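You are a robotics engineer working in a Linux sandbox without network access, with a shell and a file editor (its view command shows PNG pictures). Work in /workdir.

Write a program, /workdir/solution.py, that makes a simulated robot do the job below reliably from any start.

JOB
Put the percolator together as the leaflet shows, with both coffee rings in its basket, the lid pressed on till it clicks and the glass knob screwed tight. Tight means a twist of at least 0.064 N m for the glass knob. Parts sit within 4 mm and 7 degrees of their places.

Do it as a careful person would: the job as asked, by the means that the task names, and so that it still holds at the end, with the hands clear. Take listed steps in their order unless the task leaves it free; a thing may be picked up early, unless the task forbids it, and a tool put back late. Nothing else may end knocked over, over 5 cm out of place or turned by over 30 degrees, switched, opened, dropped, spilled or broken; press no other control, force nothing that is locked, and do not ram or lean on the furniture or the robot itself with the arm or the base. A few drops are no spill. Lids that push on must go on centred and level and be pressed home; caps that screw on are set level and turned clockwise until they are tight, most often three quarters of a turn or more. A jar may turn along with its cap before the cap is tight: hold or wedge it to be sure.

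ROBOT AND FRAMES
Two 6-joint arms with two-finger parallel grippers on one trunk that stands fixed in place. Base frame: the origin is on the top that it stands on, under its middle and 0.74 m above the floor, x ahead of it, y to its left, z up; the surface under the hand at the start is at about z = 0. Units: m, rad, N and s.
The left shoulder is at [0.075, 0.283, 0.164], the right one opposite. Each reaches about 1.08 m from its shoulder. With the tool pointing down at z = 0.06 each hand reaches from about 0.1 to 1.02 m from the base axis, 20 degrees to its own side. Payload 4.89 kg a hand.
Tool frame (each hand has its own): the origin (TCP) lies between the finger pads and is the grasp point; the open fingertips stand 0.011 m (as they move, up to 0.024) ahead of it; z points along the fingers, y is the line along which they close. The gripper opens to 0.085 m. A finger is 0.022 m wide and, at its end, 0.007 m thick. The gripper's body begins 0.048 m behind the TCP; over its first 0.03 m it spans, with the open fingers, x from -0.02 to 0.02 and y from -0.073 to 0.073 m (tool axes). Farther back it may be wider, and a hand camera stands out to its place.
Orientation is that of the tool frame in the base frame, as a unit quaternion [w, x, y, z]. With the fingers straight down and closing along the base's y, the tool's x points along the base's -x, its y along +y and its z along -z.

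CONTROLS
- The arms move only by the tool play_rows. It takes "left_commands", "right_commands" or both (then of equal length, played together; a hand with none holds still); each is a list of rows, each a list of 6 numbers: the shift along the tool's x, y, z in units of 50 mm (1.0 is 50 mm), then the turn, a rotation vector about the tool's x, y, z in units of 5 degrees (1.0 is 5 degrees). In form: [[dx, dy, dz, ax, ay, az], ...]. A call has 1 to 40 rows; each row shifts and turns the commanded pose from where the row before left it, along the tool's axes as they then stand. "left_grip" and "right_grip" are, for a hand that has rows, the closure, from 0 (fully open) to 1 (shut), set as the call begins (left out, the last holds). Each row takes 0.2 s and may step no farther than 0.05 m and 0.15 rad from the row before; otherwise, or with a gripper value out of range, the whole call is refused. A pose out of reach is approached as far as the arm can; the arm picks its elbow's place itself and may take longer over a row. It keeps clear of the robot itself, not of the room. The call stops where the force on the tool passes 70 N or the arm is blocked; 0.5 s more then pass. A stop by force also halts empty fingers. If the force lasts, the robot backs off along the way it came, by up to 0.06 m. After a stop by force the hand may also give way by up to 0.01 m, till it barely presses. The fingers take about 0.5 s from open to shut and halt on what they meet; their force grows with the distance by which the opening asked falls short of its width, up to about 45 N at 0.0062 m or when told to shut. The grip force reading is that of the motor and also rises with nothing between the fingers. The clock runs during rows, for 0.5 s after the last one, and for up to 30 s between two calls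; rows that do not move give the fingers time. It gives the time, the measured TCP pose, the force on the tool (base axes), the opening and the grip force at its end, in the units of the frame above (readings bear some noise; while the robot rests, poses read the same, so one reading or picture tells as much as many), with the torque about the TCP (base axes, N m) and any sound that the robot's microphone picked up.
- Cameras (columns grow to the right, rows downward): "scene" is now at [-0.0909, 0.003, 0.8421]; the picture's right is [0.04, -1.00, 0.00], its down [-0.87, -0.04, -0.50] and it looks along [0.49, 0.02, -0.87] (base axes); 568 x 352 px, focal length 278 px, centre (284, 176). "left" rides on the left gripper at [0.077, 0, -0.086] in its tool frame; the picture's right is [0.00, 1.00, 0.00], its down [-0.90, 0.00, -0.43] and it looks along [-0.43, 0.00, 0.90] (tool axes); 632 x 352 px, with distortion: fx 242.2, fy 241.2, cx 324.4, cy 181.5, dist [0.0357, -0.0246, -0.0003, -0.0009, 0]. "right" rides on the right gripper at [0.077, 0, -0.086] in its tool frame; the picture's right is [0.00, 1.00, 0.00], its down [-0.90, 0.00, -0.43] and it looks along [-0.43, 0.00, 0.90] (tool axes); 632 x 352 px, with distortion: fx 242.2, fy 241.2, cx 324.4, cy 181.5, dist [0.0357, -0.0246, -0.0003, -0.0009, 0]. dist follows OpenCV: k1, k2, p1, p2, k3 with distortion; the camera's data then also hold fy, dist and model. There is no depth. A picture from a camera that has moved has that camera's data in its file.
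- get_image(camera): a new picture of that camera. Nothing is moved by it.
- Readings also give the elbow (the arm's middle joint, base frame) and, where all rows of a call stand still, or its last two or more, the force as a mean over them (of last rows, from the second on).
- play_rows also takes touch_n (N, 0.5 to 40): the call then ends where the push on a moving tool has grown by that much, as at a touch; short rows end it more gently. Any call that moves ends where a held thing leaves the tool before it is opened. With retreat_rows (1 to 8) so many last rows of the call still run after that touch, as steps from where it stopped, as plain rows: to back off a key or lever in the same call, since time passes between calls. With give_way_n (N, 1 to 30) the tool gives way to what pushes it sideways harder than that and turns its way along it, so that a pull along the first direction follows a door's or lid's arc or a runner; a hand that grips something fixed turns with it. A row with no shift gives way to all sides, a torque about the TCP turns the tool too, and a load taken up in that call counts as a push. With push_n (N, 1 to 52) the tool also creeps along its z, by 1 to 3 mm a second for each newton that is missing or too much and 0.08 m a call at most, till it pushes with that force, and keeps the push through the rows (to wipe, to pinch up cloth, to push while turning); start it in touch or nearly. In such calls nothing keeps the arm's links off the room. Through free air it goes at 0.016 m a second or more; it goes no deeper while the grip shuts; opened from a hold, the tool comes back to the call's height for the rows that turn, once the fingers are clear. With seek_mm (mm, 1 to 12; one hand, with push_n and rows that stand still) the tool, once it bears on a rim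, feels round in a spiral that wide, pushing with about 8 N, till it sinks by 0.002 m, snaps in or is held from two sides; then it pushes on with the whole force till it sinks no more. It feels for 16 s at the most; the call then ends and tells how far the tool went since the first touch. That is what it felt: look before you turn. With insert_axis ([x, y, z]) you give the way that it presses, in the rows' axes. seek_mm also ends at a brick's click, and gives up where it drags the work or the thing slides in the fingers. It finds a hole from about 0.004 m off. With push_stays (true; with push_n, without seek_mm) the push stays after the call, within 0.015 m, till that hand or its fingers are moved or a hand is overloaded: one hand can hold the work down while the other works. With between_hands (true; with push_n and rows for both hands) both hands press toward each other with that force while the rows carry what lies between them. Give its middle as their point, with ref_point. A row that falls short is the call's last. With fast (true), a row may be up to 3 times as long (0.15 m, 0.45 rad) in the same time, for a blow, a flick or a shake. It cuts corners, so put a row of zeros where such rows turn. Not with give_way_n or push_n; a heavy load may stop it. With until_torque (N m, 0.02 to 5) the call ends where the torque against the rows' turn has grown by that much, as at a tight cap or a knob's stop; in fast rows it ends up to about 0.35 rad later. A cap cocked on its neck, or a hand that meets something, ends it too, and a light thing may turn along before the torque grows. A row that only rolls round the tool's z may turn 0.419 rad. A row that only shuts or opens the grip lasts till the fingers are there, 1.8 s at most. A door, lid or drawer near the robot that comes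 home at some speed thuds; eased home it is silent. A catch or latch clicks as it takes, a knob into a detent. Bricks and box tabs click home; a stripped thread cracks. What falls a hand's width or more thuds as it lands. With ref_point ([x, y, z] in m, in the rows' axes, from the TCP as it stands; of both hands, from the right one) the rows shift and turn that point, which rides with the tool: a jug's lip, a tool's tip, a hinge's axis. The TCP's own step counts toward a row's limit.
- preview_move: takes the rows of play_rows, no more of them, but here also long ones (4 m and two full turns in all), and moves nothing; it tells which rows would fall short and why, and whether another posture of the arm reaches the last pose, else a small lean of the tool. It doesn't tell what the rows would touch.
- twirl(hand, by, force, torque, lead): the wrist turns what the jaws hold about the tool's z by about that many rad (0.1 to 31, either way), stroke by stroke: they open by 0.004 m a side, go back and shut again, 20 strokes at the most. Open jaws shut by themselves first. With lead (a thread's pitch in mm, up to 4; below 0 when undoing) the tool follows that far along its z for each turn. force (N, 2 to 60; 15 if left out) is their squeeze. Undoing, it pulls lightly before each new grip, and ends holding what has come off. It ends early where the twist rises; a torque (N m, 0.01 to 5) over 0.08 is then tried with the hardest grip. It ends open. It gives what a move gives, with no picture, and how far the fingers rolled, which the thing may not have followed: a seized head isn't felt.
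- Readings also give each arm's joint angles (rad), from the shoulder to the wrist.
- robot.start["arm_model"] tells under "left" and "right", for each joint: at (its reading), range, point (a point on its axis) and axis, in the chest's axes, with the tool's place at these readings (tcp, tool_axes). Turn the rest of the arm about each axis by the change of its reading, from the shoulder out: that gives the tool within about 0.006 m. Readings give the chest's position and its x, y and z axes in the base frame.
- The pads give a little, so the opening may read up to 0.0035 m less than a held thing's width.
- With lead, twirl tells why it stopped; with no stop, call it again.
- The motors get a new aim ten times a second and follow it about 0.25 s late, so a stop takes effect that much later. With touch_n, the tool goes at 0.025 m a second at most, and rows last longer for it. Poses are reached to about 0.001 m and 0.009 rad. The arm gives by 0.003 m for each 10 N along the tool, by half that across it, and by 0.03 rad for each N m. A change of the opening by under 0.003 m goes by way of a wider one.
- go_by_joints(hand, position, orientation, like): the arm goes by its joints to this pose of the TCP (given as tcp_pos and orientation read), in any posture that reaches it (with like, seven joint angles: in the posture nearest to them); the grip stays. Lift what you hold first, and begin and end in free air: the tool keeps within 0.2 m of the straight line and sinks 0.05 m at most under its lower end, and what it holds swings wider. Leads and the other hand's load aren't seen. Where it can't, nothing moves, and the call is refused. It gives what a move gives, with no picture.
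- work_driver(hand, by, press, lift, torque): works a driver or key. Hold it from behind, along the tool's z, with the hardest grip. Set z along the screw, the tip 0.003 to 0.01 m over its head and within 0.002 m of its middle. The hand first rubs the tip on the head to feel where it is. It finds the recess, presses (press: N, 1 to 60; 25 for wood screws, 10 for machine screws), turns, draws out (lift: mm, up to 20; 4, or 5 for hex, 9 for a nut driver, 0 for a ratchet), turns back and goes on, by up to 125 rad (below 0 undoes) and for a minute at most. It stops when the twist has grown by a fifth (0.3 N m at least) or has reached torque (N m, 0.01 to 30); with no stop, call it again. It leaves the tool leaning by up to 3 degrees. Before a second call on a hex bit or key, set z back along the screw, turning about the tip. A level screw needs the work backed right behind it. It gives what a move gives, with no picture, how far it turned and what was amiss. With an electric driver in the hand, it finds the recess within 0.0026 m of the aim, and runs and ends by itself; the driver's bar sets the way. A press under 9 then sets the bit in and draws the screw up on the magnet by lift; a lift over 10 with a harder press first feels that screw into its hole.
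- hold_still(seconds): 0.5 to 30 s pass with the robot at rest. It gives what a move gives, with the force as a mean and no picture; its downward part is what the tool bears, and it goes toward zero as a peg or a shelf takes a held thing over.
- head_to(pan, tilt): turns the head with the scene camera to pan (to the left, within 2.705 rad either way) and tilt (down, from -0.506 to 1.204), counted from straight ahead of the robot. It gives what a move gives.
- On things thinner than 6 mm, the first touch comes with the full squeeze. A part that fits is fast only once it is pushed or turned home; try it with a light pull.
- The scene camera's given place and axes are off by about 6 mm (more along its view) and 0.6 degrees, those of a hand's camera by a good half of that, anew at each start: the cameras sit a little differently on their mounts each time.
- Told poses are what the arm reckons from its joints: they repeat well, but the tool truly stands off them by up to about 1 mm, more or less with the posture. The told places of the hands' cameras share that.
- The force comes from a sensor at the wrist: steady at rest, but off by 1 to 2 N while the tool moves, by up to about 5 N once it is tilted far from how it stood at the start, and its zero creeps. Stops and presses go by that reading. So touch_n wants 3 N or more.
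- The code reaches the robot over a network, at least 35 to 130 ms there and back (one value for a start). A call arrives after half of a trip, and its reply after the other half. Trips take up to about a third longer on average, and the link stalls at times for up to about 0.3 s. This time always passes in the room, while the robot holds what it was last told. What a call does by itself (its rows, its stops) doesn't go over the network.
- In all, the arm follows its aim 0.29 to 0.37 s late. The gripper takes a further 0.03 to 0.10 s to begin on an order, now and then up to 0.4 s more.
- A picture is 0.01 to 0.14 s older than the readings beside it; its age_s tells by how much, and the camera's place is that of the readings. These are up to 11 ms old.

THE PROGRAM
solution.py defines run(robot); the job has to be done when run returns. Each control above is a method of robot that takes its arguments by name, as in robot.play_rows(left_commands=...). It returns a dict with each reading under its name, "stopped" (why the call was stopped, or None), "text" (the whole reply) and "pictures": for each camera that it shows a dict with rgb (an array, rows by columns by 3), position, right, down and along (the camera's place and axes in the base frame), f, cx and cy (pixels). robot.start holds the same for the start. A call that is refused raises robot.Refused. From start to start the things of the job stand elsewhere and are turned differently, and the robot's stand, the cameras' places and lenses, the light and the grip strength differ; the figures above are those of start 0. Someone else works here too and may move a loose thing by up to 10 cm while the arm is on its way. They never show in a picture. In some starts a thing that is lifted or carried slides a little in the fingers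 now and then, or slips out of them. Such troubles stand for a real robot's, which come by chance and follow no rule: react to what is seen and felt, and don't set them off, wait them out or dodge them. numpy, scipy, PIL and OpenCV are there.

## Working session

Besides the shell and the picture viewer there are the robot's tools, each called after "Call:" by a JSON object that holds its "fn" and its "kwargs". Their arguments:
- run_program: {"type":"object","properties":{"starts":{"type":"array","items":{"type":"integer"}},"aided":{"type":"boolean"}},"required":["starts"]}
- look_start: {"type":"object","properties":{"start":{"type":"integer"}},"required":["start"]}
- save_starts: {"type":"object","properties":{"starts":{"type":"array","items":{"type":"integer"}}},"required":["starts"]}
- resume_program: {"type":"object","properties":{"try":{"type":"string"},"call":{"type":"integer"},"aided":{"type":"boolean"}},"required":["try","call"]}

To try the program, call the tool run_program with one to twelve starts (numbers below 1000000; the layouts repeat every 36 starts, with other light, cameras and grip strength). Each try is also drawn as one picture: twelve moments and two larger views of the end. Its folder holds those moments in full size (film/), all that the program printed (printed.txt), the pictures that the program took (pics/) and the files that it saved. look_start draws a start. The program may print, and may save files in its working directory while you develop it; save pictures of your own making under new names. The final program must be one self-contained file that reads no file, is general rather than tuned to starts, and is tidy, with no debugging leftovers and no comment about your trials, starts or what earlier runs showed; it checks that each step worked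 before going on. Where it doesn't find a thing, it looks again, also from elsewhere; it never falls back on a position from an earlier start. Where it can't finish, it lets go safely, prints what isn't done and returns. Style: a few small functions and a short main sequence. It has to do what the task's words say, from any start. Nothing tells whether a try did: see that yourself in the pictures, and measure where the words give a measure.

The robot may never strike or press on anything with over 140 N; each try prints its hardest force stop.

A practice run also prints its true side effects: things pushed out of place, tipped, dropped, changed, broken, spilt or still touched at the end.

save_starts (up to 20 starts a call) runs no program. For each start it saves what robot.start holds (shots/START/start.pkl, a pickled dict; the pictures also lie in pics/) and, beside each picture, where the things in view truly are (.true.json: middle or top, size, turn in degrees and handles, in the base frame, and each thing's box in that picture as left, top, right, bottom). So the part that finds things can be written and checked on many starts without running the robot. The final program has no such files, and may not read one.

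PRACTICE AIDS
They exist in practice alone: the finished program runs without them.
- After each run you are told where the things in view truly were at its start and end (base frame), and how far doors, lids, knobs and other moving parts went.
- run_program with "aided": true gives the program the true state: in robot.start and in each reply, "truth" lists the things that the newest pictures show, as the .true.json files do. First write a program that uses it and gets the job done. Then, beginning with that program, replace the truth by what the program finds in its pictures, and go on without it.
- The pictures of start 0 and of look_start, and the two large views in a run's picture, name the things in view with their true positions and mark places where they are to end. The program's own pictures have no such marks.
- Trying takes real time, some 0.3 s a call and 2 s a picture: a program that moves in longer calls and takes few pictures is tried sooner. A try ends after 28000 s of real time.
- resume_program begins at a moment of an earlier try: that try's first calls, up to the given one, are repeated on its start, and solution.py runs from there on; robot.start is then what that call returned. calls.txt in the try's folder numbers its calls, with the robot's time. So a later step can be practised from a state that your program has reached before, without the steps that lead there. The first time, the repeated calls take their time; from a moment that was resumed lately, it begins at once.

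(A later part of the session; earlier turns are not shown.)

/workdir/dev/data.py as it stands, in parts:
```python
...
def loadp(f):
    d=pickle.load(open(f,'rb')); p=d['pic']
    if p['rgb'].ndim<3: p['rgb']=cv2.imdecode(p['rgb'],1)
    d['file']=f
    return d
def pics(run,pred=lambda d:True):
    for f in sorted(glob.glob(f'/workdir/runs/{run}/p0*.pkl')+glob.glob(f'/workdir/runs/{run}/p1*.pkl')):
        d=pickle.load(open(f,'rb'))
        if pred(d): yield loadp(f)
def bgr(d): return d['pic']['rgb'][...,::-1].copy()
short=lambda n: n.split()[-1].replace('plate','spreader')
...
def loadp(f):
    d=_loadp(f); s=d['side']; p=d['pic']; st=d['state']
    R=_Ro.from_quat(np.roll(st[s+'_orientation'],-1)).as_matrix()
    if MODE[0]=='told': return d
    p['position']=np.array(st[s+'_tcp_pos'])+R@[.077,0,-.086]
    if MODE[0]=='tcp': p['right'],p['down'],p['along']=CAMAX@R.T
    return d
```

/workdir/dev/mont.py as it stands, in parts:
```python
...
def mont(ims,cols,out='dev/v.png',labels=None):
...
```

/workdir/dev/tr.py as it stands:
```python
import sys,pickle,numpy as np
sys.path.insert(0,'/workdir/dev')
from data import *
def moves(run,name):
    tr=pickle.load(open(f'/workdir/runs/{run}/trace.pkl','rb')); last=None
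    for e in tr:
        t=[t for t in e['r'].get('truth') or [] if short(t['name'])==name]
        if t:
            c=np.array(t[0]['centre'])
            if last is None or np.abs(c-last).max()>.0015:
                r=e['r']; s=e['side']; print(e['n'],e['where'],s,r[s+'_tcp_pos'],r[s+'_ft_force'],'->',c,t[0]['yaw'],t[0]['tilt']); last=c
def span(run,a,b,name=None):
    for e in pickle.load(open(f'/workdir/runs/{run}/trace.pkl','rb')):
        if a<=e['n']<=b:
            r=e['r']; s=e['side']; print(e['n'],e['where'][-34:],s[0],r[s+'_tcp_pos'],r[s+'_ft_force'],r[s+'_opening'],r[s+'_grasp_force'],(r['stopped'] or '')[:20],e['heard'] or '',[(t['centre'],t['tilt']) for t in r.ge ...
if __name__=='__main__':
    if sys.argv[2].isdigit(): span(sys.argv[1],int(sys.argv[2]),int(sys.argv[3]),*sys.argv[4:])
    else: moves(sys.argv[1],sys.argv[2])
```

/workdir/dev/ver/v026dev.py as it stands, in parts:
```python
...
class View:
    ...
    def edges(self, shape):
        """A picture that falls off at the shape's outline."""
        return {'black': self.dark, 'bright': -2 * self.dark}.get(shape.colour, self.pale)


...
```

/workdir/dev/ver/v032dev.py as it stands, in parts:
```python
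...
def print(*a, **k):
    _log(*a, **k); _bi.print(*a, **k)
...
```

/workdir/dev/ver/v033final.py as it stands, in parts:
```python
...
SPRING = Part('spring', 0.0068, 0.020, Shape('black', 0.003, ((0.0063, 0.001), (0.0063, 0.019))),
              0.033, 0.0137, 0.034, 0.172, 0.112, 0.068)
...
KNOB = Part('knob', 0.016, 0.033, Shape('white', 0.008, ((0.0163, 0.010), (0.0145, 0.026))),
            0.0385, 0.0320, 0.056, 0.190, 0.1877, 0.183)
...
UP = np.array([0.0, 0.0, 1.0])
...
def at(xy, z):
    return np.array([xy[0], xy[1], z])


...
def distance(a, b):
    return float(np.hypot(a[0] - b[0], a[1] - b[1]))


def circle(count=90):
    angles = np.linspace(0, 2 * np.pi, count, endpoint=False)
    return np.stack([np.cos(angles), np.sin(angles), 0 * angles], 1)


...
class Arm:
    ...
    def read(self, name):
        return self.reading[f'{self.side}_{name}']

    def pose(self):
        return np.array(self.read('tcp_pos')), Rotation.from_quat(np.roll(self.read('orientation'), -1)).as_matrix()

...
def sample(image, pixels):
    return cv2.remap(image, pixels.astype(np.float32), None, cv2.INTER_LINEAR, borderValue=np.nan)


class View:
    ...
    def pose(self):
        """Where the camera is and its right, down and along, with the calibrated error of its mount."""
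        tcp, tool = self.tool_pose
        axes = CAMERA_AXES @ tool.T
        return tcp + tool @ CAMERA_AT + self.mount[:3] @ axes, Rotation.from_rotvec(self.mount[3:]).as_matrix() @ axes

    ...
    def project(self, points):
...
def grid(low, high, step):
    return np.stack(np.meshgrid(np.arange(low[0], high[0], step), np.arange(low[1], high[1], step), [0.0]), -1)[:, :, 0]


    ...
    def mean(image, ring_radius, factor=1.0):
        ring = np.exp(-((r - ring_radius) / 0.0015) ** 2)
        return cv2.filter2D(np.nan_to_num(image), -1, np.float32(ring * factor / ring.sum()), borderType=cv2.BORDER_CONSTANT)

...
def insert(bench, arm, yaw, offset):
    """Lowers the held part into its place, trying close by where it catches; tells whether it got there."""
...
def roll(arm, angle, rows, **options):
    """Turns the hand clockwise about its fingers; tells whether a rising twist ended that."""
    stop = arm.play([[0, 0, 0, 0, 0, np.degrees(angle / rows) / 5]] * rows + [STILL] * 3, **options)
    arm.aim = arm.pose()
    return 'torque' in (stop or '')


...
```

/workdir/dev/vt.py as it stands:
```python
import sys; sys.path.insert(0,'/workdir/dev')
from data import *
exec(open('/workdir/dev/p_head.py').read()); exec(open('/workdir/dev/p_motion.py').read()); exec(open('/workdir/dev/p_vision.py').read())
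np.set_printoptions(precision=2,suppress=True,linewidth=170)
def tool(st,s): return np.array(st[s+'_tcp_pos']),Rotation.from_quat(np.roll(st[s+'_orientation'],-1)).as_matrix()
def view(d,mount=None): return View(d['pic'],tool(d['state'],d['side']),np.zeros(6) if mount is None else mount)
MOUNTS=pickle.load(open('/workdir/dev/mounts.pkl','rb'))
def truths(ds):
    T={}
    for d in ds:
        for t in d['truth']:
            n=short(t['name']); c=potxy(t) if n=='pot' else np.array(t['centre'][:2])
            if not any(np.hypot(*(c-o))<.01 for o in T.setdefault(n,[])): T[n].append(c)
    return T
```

View /workdir/dev/v.png

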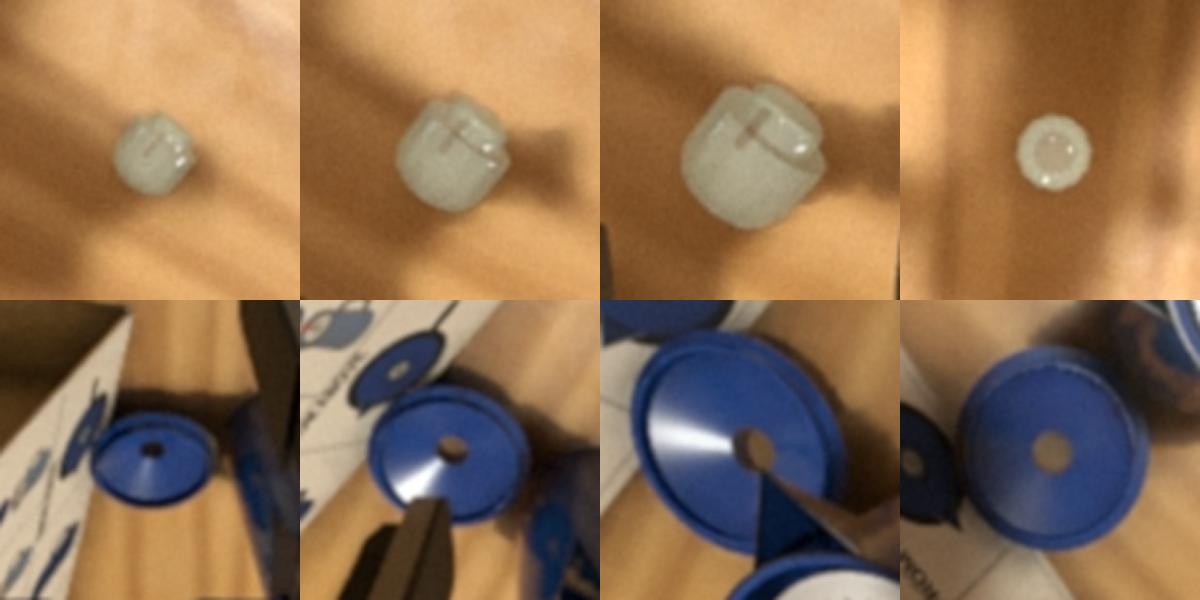

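```bash
cd /workdir; python dev/tr.py 032_start96 352 364 knob; sed -n '354,364p' runs/032_start96/calls.txt; grep -n "plan_grasp right knob" runs/032_start96/log.txt; cat dev/inject.py | head -60; sed -n '/#195/,$p' runs/025_start36/log.txt | cut -c1-150 | head -14
```

```text
352 part[knob]>take>grasp>line_up>move r [0.0505, -0.2286, 0.0699] [0.1, 0.1, 0.6] 0.0563 0.0   [([0.052, -0.243, 0.016], 0)]
353 part[knob]>take>grasp>line_up>move r [0.0511, -0.23, 0.068] [0.0, 0.6, 0.2] 0.0563 0.1   [([0.052, -0.243, 0.016], 0)]
354 part[knob]>take>grasp>line_up>move r [0.051, -0.2303, 0.065] [0.3, 0.5, 0.2] 0.0563 0.0   [([0.052, -0.243, 0.016], 0)]
355 part[knob]>take>grasp>line_up>move r [0.0514, -0.2313, 0.0617] [0.5, 0.0, 0.5] 0.0563 0.0   [([0.052, -0.243, 0.016], 0)]
356 it_part[knob]>take>grasp>feel>move r [0.051, -0.2381, 0.0376] [0.4, 0.2, 0.6] 0.0563 0.1   [([0.052, -0.243, 0.016], 0)]
357 fit_part[knob]>take>grasp>grip r [0.0511, -0.2381, 0.0376] [0.0, 0.4, 0.8] 0.032 26.5   [([0.051, -0.243, 0.016], 0)]
358 fit_part[knob]>take>grasp>move r [0.051, -0.2381, 0.0673] [0.3, -0.2, -0.4] 0.032 27.3   [([0.051, -0.243, 0.046], 0)]
360 fit_part[knob]>set_down>travel r [0.1421, -0.1352, 0.0684] [0.0, 0.1, 0.2] 0.0 22.0   [([0.17, -0.143, 0.017], 95)]
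361 fit_part[knob]>set_down>travel r [0.142, -0.1353, 0.0684] [0.0, -0.1, 0.2] 0.0 22.2 stopped in row 1 (ri  [([0.168, -0.143, 0.016], 90)]
362 it_part[knob]>set_down>let_go>grip r [0.142, -0.1353, 0.0684] [-0.1, 0.0, 0.5] 0.0442 0.0   [([0.168, -0.143, 0.016], 90)]
363 it_part[knob]>set_down>let_go>move r [0.1453, -0.1235, 0.1176] [0.2, -0.2, -0.2] 0.0442 0.1   [([0.168, -0.143, 0.016], 90)]
364 fit_part[knob]>take>survey r [0.457, -0.4624, 0.3132] [-0.4, 0.7, 0.5] 0.0442 0.1   [([0.168, -0.143, 0.016], 90)]
354 589.3 s play_rows
355 590.5 s play_rows
356 592.6 s play_rows
357 593.7 s play_rows
358 595.2 s play_rows
359 595.4 s preview_move
360 597.7 s play_rows
361 598.4 s play_rows
362 599.5 s play_rows
363 601.0 s play_rows
364 606.3 s play_rows
102:#343 plan_grasp right knob -> (1.615, 0.25)
111:#386 plan_grasp right knob -> (0.534, 0)

_K = {2: (0.4645, 0.6565, 0.3868), 4: (0.5551, 0.2112, 0.3388), 6: (0.4652, 0.0938, 0.3926), 7: (0.5605, 0.0129, 0.3115)}
_run2 = run
def run(robot):
    global work_yaw, hover
    which = next((s for s, p in _K.items() if np.allclose(p, robot.start['left_tcp_pos'], atol=2e-4)), None)
    _log('inject', which)
    _wy, _feel, _hover, done = work_yaw, Arm.feel, hover, set()
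    if which in (2, 4):
        work_yaw = lambda bench, arm, part: None if arm.side == ('right' if which == 2 else 'left') else _wy(bench, arm, part)
    if which == 6:
        def feel(self, p):
            if _sys._getframe(1).f_code.co_name == 'insert' and self.load not in done and self.load in (BASKET, SPREADER, LID, KNOB):
                done.add(self.load); self.grip(self.load.width + 0.012); self.move(self.aim[0] + 0.03 * UP); self.grip(0)
                return True
            return _feel(self, p)
        Arm.feel = feel
    if which == 7:
        def hover(bench, arm):
            r = _hover(bench, arm)
            if arm.load is RING: raise Trouble('injected')
            return r
    _run2(robot)
   #195 t=345.4 fit_part[spring]>set_down>travel [0.4251, 0.4834, 0.1954] w=0.0 ['heard: thud'] the held thing left the tool; the commanded p
#197 set_down left -> None
#219 locate -> {spreader:[0.2326, -0.1731], pot:[0.3391, -0.001], first ring:[0.3783, 0.2884], second ring:[0.3628, 0.4067], basket:[0.5261, 0.3914], 
#225 plan_grasp left spring -> (0.1339, 0.25)
   #229 see approach spring h 0.206 s 0.68 q 0.62 shift 3.1 err [-3.5, 2.1] z -0.003 tilt 90
   #231 see approach spring h 0.120 s 0.63 q 0.41 shift 0.3 err [-3.2, 1.9] z -0.003 tilt 90
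   #233 see approach spring h 0.071 s 0.55 q 0.46 shift 7.5 err [3.7, -0.5] z -0.003 tilt 90
#233 take spring -> None
#239 plan_grasp left spring -> (0.1358, 0.25)
   #243 see approach spring h 0.207 s 0.63 q 0.64 shift 0.7 err [3.0, -0.8] z -0.003 tilt 90
   #245 see approach spring h 0.119 s 0.61 q 0.51 shift 6.7 err [-2.9, 1.9] z -0.003 tilt 90
#245 take spring -> None
#251 plan_grasp left spring -> (0.1465, 0.25)
   #255 see approach spring h 0.207 s 0.66 q 0.47 shift 6.7 err [3.1, -0.6] z -0.003 tilt 90
```

```bash
cd /workdir
cat > dev/f1.py <<'EOF'
import sys; sys.path.insert(0,'/workdir/dev')
from vt import *; from mont import mont
ims=[]
def crop(d,name,half=30):
    t=[t for t in d['truth'] if short(t['name'])==name]
    if not t: return
    v=view(d,d.get('mount')); u=v.project(np.array(t[0]['centre'])).astype(int)
    sh=(SPRING if name=='spring' else KNOB).shape
    for im in (bgr(d),cv2.cvtColor((v.colours[sh.colour]*255).astype(np.uint8),cv2.COLOR_GRAY2BGR)):
        im=cv2.copyMakeBorder(im,half,half,half,half,0)[u[1]:u[1]+2*half,u[0]:u[0]+2*half]
        if im.shape[:2]==(2*half,2*half): ims.append(cv2.resize(im,(200,200),interpolation=cv2.INTER_CUBIC))
    print(d['file'][-22:],t[0]['yaw'],t[0]['tilt'])
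for n in (229,231,233): crop(loadp(f'runs/025_start36/p{n:04d}.pkl'),'spring')
for r in ('032_start96','031_start85'):
  for d in list(pics(r,lambda d:'[spring]' in d['where'] and 'approach' in d['where']))[:3]: crop(d,'spring')
for n in (390,392,394): crop(loadp(f'runs/032_start96/p{n:04d}.pkl'),'knob',50)
for d in list(pics('032_start97',lambda d:'[knob]' in d['where'] and 'approach' in d['where']))[:3]: crop(d,'knob',50)
mont(ims,6)
EOF
python dev/f1.py
```

```text
/025_start36/p0229.pkl -59.0 90
/025_start36/p0231.pkl -59.0 90
/025_start36/p0233.pkl -59.0 90
/032_start96/p0131.pkl -23.0 0
/032_start96/p0133.pkl -23.0 0
/032_start96/p0135.pkl -23.0 0
/031_start85/p0131.pkl -177.0 0
/031_start85/p0133.pkl -177.0 0
/031_start85/p0135.pkl -177.0 0
/032_start96/p0390.pkl 83.0 90
/032_start96/p0392.pkl 83.0 90
/032_start96/p0394.pkl 83.0 90
/032_start97/p0406.pkl 113.0 0
/032_start97/p0408.pkl 113.0 0
/032_start97/p0410.pkl 113.0 0
```

View /workdir/dev/v.png

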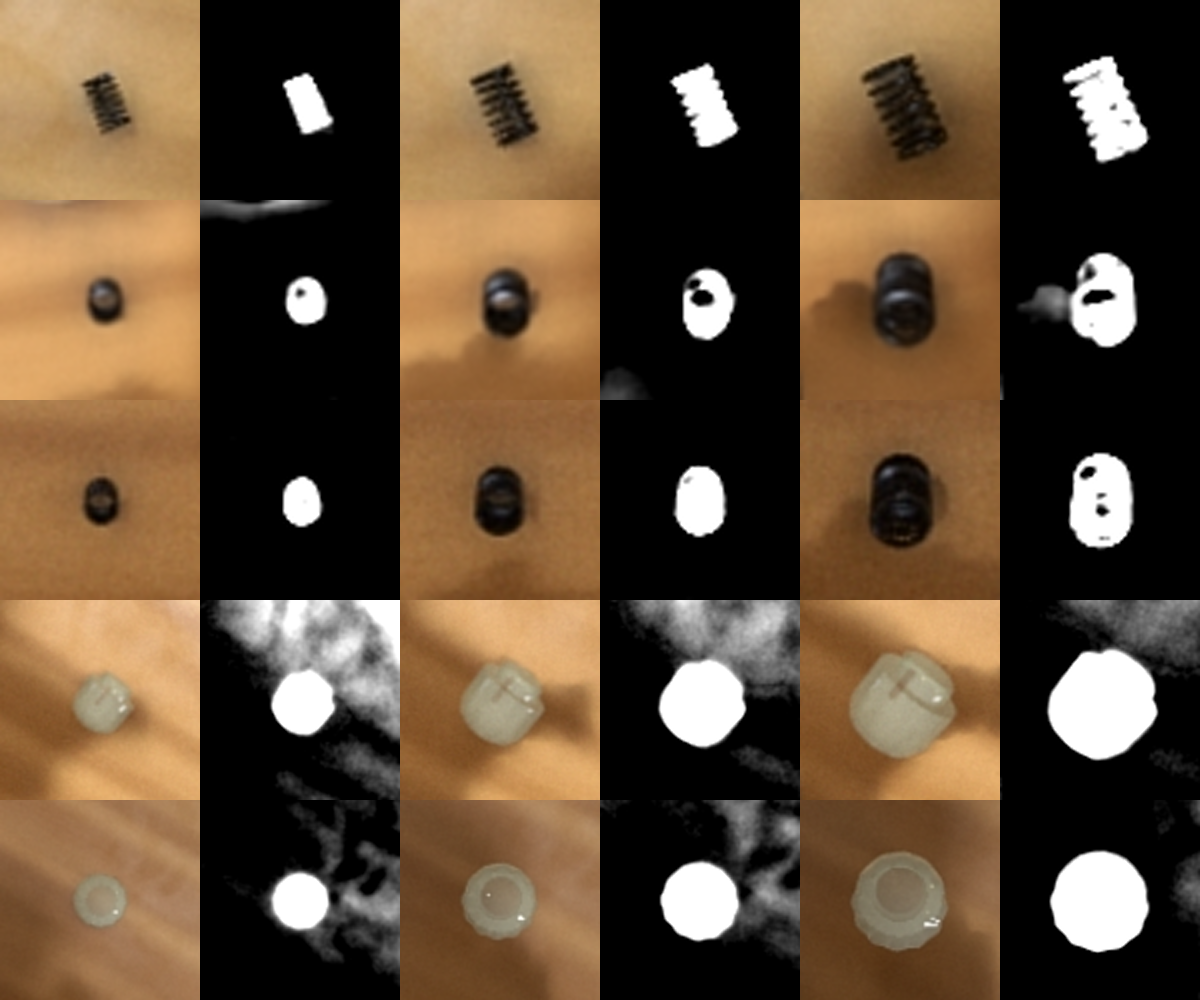

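```bash
cd /workdir; cat > dev/f2.py <<'EOF'
import sys,time; sys.path.insert(0,'/workdir/dev')
from vt import *; from mont import mont
PROFILES = {SPRING: (((0.0066, -0.010), (0.0066, 0.010)),),
            KNOB: (((0.0105, -0.0165), (0.0105, 0.0)), ((0.0162, -0.0095), (0.0155, 0.008), (0.012, 0.0165)))}
def sil(view, part, turn, middle, corner, n):
    mask = np.zeros((n,n), np.uint8)
    for piece in PROFILES[part]:
        pts = np.concatenate([turn.apply(r*circle(24)+z*UP) for r,z in piece])+middle
        cv2.fillConvexPoly(mask, cv2.convexHull(np.int32(16*(view.project(pts)-corner))), 255, cv2.LINE_AA, 4)
    return mask
def fits(view, part, xy, mode):
    out=[]
    img=view.edges[part.shape.colour]
    if mode=='col': img=view.colours[part.shape.colour]
    if mode=='flux':
        gy,gx=np.gradient(img); k=1/np.sqrt(gx*gx+gy*gy+9); img=-(np.gradient(gx*k,axis=1)+np.gradient(gy*k,axis=0))
    for a in [None]+list(np.radians(np.arange(0,360,10))):
        turn=Rotation.identity() if a is None else Rotation.from_euler('yz',[-np.pi/2,a])
        middle=at(xy,part.height/2 if a is None else part.radius)
        c=view.project(middle); J=np.array([view.project(middle+d)-c for d in 1e-3*np.eye(3)[:2]]).T*1000
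        h=int(np.abs(J).max()*(part.radius+0.012)); m=int(np.abs(J).max()*0.012)
        corner=np.round(c).astype(int)-h
        mask=sil(view,part,turn,middle,corner,2*h+1).astype(np.float32)/255
        patch=cv2.getRectSubPix(np.float32(img),(2*(h+m)+1,)*2,tuple(map(float,corner+h)))
        if mode=='flux':
            s=cv2.matchTemplate(patch,mask,cv2.TM_CCORR)/np.hypot(*np.gradient(cv2.GaussianBlur(mask,(0,0),.7))).sum()
        else: s=cv2.matchTemplate(patch,cv2.GaussianBlur(mask,(0,0),.8),cv2.TM_CCOEFF_NORMED)
        _,best,_,loc=cv2.minMaxLoc(s)
        out.append((best,a,xy+np.linalg.solve(J,np.array(loc)-m)))
    return out
if __name__=='__main__':
  import collections
  R=collections.defaultdict(list)
  runs=['025_start36','032_start96']+[f'032_start{s}' for s in (92,93,94,95,97,98,99,100,101,102,103)]+[f'031_start{s}' for s in range(80,92)]
  for r in runs:
    for d in pics(r,lambda d:('[spring]' in d['where'] or '[knob]' in d['where']) and 'approach' in d['where']):
        name='spring' if '[spring]' in d['where'] else 'knob'; part=SPRING if name=='spring' else KNOB
        t=[t for t in d['truth'] if short(t['name'])==name]
        if not t: continue
        t=t[0]; v=view(d,d.get('mount')); xy=np.array(t['centre'][:2]); z=v.tool_pose[0][2]
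        if distance(xy,v.tool_pose[0])>.15: continue
        stage='far' if z>.15 else 'mid' if z>.095 else 'near'
        for mode in ('ncc','col','flux'):
            o=fits(v,part,xy+[.003,-.002],mode); b=max(o[1:],key=lambda e:e[0])
            R[name,t['tilt']>45,stage,mode].append((o[0][0],b[0],b[0]-o[0][0]))
            if t['tilt']>45 and (name=='knob' or int(d['file'][-8:-4])<246): print(name,stage,mode,'stand %.2f lie %.2f ang %.0f yaw %s'%(o[0][0],b[0],np.degrees(b[1]),t['yaw']),(b[2]-xy)*1000, 'opp %.2f'%o[1+(int(round(np.degrees(b[1])/10))+18)%36][0])
  for k in sorted(R):
    v=np.array(R[k]); print(*k,len(v),'stand min %.2f lie min %.2f diff %.3f..%.3f'%(v[:,0].min(),v[:,1].min(),v[:,2].min(),v[:,2].max()))
EOF
time python dev/f2.py
```

```text
spring far ncc stand 0.80 lie 0.92 ang 30 yaw -59.0 [1.26 1.52] opp 0.92
spring far col stand 0.80 lie 0.90 ang 30 yaw -59.0 [0.05 1.35] opp 0.90
spring far flux stand 0.78 lie 0.90 ang 30 yaw -59.0 [0.05 1.35] opp 0.90
spring mid ncc stand 0.78 lie 0.92 ang 30 yaw -59.0 [0.8  0.46] opp 0.92
spring mid col stand 0.75 lie 0.88 ang 30 yaw -59.0 [0.8  0.46] opp 0.88
spring mid flux stand 0.72 lie 0.89 ang 30 yaw -59.0 [-0.11  0.33] opp 0.89
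spring near ncc stand 0.68 lie 0.76 ang 30 yaw -59.0 [1.02 1.38] opp 0.76
spring near col stand 0.78 lie 0.89 ang 30 yaw -59.0 [0.39 0.56] opp 0.89
spring near flux stand 0.65 lie 0.78 ang 30 yaw -59.0 [0.39 0.56] opp 0.78
spring far ncc stand 0.80 lie 0.91 ang 30 yaw -59.0 [1.24 1.54] opp 0.91
spring far col stand 0.79 lie 0.89 ang 30 yaw -59.0 [0.02 1.37] opp 0.89
spring far flux stand 0.78 lie 0.89 ang 30 yaw -59.0 [0.02 1.37] opp 0.89
spring mid ncc stand 0.77 lie 0.88 ang 30 yaw -59.0 [0.78 0.46] opp 0.88
spring mid col stand 0.78 lie 0.87 ang 30 yaw -59.0 [0.78 0.46] opp 0.87
spring mid flux stand 0.72 lie 0.88 ang 30 yaw -59.0 [0.78 0.46] opp 0.88
knob far ncc stand 0.89 lie 0.85 ang 10 yaw 83.0 [-0.97 -0.1 ] opp 0.84
knob far col stand 0.85 lie 0.88 ang 10 yaw 83.0 [0.1  0.52] opp 0.86
knob far flux stand 0.90 lie 0.81 ang 170 yaw 83.0 [0.1  0.52] opp 0.74
knob mid ncc stand 0.89 lie 0.86 ang 0 yaw 83.0 [-0.86  0.86] opp 0.85
knob mid col stand 0.91 lie 0.92 ang 0 yaw 83.0 [0.41 0.57] opp 0.92
knob mid flux stand 0.88 lie 0.73 ang 170 yaw 83.0 [0.41 0.57] opp 0.68
knob near ncc stand 0.89 lie 0.86 ang 310 yaw 83.0 [0.21 1.21] opp 0.85
knob near col stand 0.93 lie 0.95 ang 170 yaw 83.0 [-0.47  0.82] opp 0.94
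knob near flux stand 0.80 lie 0.74 ang 170 yaw 83.0 [1.6 0.4] opp 0.68
knob False far col 30 stand min 0.63 lie min 0.65 diff -0.062..0.016
knob False far flux 30 stand min 0.77 lie min 0.51 diff -0.360..-0.134
knob False far ncc 30 stand min 0.76 lie min 0.72 diff -0.082..-0.024
knob False mid col 30 stand min 0.90 lie min 0.86 diff -0.080..-0.017
knob False mid flux 30 stand min 0.75 lie min 0.52 diff -0.387..-0.169
knob False mid ncc 30 stand min 0.87 lie min 0.81 diff -0.088..-0.028
knob False near col 30 stand min 0.92 lie min 0.88 diff -0.084..-0.027
knob False near flux 30 stand min 0.85 lie min 0.50 diff -0.401..-0.166
knob False near ncc 30 stand min 0.83 lie min 0.77 diff -0.085..-0.025
knob True far col 1 stand min 0.85 lie min 0.88 diff 0.027..0.027
knob True far flux 1 stand min 0.90 lie min 0.81 diff -0.091..-0.091
knob True far ncc 1 stand min 0.89 lie min 0.85 diff -0.038..-0.038
knob True mid col 1 stand min 0.91 lie min 0.92 diff 0.010..0.010
knob True mid flux 1 stand min 0.88 lie min 0.73 diff -0.146..-0.146
knob True mid ncc 1 stand min 0.89 lie min 0.86 diff -0.032..-0.032
knob True near col 1 stand min 0.93 lie min 0.95 diff 0.013..0.013
knob True near flux 1 stand min 0.80 lie min 0.74 diff -0.062..-0.062
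knob True near ncc 1 stand min 0.89 lie min 0.86 diff -0.023..-0.023
spring False far col 40 stand min 0.77 lie min 0.66 diff -0.245..0.115
spring False far flux 40 stand min 0.82 lie min 0.56 diff -0.312..-0.059
spring False far ncc 40 stand min 0.80 lie min 0.66 diff -0.173..-0.017
spring False mid col 39 stand min 0.77 lie min 0.69 diff -0.224..0.060
spring False mid flux 39 stand min 0.79 lie min 0.53 diff -0.349..0.007
spring False mid ncc 39 stand min 0.73 lie min 0.72 diff -0.120..0.006
spring False near col 39 stand min 0.77 lie min 0.59 diff -0.188..0.016
spring False near flux 39 stand min 0.73 lie min 0.48 diff -0.354..0.040
spring False near ncc 39 stand min 0.68 lie min 0.66 diff -0.090..0.006
spring True far col 6 stand min 0.71 lie min 0.88 diff 0.100..0.172
spring True far flux 6 stand min 0.63 lie min 0.88 diff 0.113..0.264
spring True far ncc 6 stand min 0.79 lie min 0.91 diff 0.104..0.129
spring True mid col 6 stand min 0.69 lie min 0.85 diff 0.079..0.228
spring True mid flux 6 stand min 0.60 lie min 0.83 diff 0.140..0.229
spring True mid ncc 6 stand min 0.71 lie min 0.85 diff 0.100..0.180
spring True near col 5 stand min 0.63 lie min 0.88 diff 0.058..0.277
spring True near flux 5 stand min 0.48 lie min 0.77 diff 0.090..0.318
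spring True near ncc 5 stand min 0.68 lie min 0.76 diff 0.069..0.188
real	0m39.129s
user	0m29.364s
sys	0m1.557s
```

```bash
cd /workdir; cat > dev/f3.py <<'EOF'
import sys; sys.path.insert(0,'/workdir/dev')
from vt import *; from mont import mont
ims=[]
for n in (392,394):
    d=loadp(f'runs/032_start96/p{n:04d}.pkl'); v=view(d,d['mount'])
    g=grid((-.025,-.025),(.025,.025),.0001); P=Rotation.from_euler('z',-7,degrees=True).apply(g.reshape(-1,3)).reshape(g.shape)+[.1683,-.143,.016]
    im=cv2.remap(bgr(d),v.project(P).astype(np.float32),None,cv2.INTER_CUBIC)
    for k in range(0,500,50): im[k,::4]=0; im[::4,k]=0
    ims.append(im); print(v.pose()[0]-[.1683,-.143,.016])
mont(ims,2)
EOF
python dev/f3.py
```

```text
[-0.07 -0.04  0.2 ]
[-0.07 -0.04  0.15]
```

View /workdir/dev/v.png

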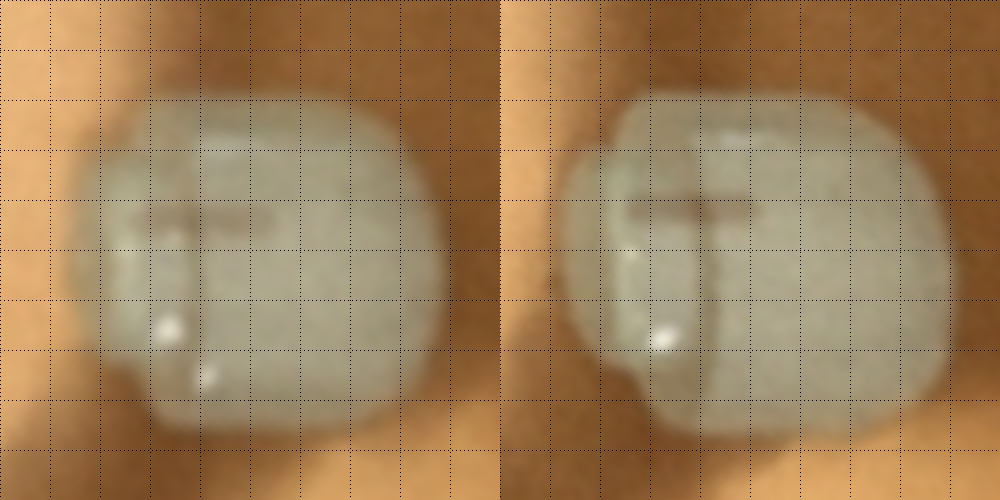

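```bash
cd /workdir; cat > dev/f4.py <<'EOF'
import sys; sys.path.insert(0,'/workdir/dev')
from vt import *; from mont import mont
import f2
from scipy.optimize import minimize
D=[loadp(f'runs/032_start96/p{n:04d}.pkl') for n in (390,392,394)]; V=[view(d,d['mount']) for d in D]
turn=Rotation.from_euler('yz',[-np.pi/2,np.radians(173)])
def rim(v,prof,mid,turn):
    pts=[v.project(np.concatenate([turn.apply(r*circle(48)+z*UP) for r,z in piece])+mid) for piece in prof]
    c=np.floor(np.concatenate(pts).min(0))-4; m=np.zeros((800,800),np.uint8)
    for p in pts: cv2.fillConvexPoly(m,cv2.convexHull(np.int32(8*(p-c)+.5)),1)
    k=max(cv2.findContours(m,cv2.RETR_EXTERNAL,cv2.CHAIN_APPROX_NONE)[0],key=len)[::4,0]/8+c
    t=np.roll(k,2,0)-np.roll(k,-2,0); n=t[:,::-1]*[1,-1]; n/=np.linalg.norm(n,axis=1,keepdims=True)
    return k,n
def score(x):
    x=x/1000
    prof=(((x[0],x[1]),(x[0],0)),((x[2],x[3]),(x[2],x[4]),(x[5],x[6]),(x[7],0.0165)))
    s=0
    for v in V[1:]:
        k,n=rim(v,prof,np.array([.1683+x[8],-.143+x[9],.016]),turn); e=v.edges['white']
        s+=abs(np.mean(sample(e,(k+.7*n)[None])-sample(e,(k-.7*n)[None])))
    return -s
x0=np.array([10.5,-16.5,16.2,-9.5,6,14.5,13,11,0,0])
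r=minimize(score,x0,method='Nelder-Mead',options=dict(initial_simplex=np.vstack([x0,x0+np.eye(10)]),maxfev=2500))
print(score(x0),r.fun,r.x)
EOF
python dev/f4.py
```

```text
-22.300583 -34.17985916137695 [ 10.07 -15.02  16.15  -8.59   7.23  13.83  12.95   8.45  -0.43   0.79]
```

```bash
cd /workdir; sed -i 's/KNOB: (((0.0105, -0.0165).*/KNOB: (((0.010, -0.0155), (0.010, 0.0)), ((0.016, -0.009), (0.016, 0.007), (0.0138, 0.013), (0.0085, 0.016)))}/; s/255, cv2.LINE_AA, 4)/255, cv2.LINE_8, 4)/' dev/f2.py
python - <<'EOF'
import re
s=open('/workdir/dev/f2.py').read()
s=s.replace("mask = np.zeros((n,n), np.uint8)","mask = np.zeros((4*n,4*n), np.uint8)").replace("np.int32(16*(view.project(pts)-corner))), 255, cv2.LINE_8, 4)","np.int32(4*(view.project(pts)-corner)+2)), 255)").replace("    return mask\n","    return cv2.resize(mask,(n,n),interpolation=cv2.INTER_AREA)\n")
s=s.replace("(name=='knob' or int(d['file'][-8:-4])<246)","name=='knob'")
open('/workdir/dev/f2.py','w').write(s)
EOF
python dev/f2.py
```

```text
knob far ncc stand 0.90 lie 0.89 ang 170 yaw 83.0 [-0.97 -0.1 ] opp 0.89
knob far col stand 0.82 lie 0.85 ang 0 yaw 83.0 [0.1  0.52] opp 0.85
knob far flux stand 0.93 lie 0.92 ang 170 yaw 83.0 [0.1  0.52] opp 0.88
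knob mid ncc stand 0.90 lie 0.90 ang 170 yaw 83.0 [-0.04  1.33] opp 0.89
knob mid col stand 0.89 lie 0.92 ang 180 yaw 83.0 [0.41 0.57] opp 0.91
knob mid flux stand 0.91 lie 0.94 ang 170 yaw 83.0 [0.41 0.57] opp 0.88
knob near ncc stand 0.90 lie 0.92 ang 170 yaw 83.0 [0.21 1.21] opp 0.91
knob near col stand 0.93 lie 0.95 ang 170 yaw 83.0 [0.21 1.21] opp 0.95
knob near flux stand 0.88 lie 0.95 ang 170 yaw 83.0 [0.21 1.21] opp 0.90
knob False far col 30 stand min 0.63 lie min 0.65 diff -0.018..0.032
knob False far flux 30 stand min 0.81 lie min 0.65 diff -0.172..-0.039
knob False far ncc 30 stand min 0.77 lie min 0.76 diff -0.033..-0.006
knob False mid col 30 stand min 0.89 lie min 0.88 diff -0.020..0.018
knob False mid flux 30 stand min 0.82 lie min 0.67 diff -0.159..-0.028
knob False mid ncc 30 stand min 0.87 lie min 0.85 diff -0.032..-0.006
knob False near col 30 stand min 0.92 lie min 0.92 diff -0.024..0.002
knob False near flux 30 stand min 0.91 lie min 0.73 diff -0.184..-0.018
knob False near ncc 30 stand min 0.84 lie min 0.82 diff -0.029..-0.002
knob True far col 1 stand min 0.82 lie min 0.85 diff 0.030..0.030
knob True far flux 1 stand min 0.93 lie min 0.92 diff -0.001..-0.001
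knob True far ncc 1 stand min 0.90 lie min 0.89 diff -0.005..-0.005
knob True mid col 1 stand min 0.89 lie min 0.92 diff 0.024..0.024
knob True mid flux 1 stand min 0.91 lie min 0.94 diff 0.022..0.022
knob True mid ncc 1 stand min 0.90 lie min 0.90 diff 0.003..0.003
knob True near col 1 stand min 0.93 lie min 0.95 diff 0.026..0.026
knob True near flux 1 stand min 0.88 lie min 0.95 diff 0.071..0.071
knob True near ncc 1 stand min 0.90 lie min 0.92 diff 0.013..0.013
spring False far col 40 stand min 0.78 lie min 0.70 diff -0.208..0.096
spring False far flux 40 stand min 0.87 lie min 0.61 diff -0.336..-0.032
spring False far ncc 40 stand min 0.82 lie min 0.70 diff -0.145..-0.018
spring False mid col 39 stand min 0.78 lie min 0.72 diff -0.225..0.066
spring False mid flux 39 stand min 0.86 lie min 0.57 diff -0.376..-0.011
spring False mid ncc 39 stand min 0.73 lie min 0.72 diff -0.111..0.007
spring False near col 39 stand min 0.80 lie min 0.62 diff -0.194..0.004
spring False near flux 39 stand min 0.82 lie min 0.51 diff -0.379..-0.030
spring False near ncc 39 stand min 0.69 lie min 0.67 diff -0.098..0.007
spring True far col 6 stand min 0.70 lie min 0.93 diff 0.169..0.229
spring True far flux 6 stand min 0.65 lie min 0.93 diff 0.146..0.276
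spring True far ncc 6 stand min 0.77 lie min 0.93 diff 0.152..0.174
spring True mid col 6 stand min 0.68 lie min 0.89 diff 0.134..0.274
spring True mid flux 6 stand min 0.61 lie min 0.88 diff 0.185..0.305
spring True mid ncc 6 stand min 0.70 lie min 0.85 diff 0.136..0.211
spring True near col 5 stand min 0.62 lie min 0.92 diff 0.105..0.317
spring True near flux 5 stand min 0.48 lie min 0.83 diff 0.163..0.405
spring True near ncc 5 stand min 0.66 lie min 0.76 diff 0.084..0.213
```

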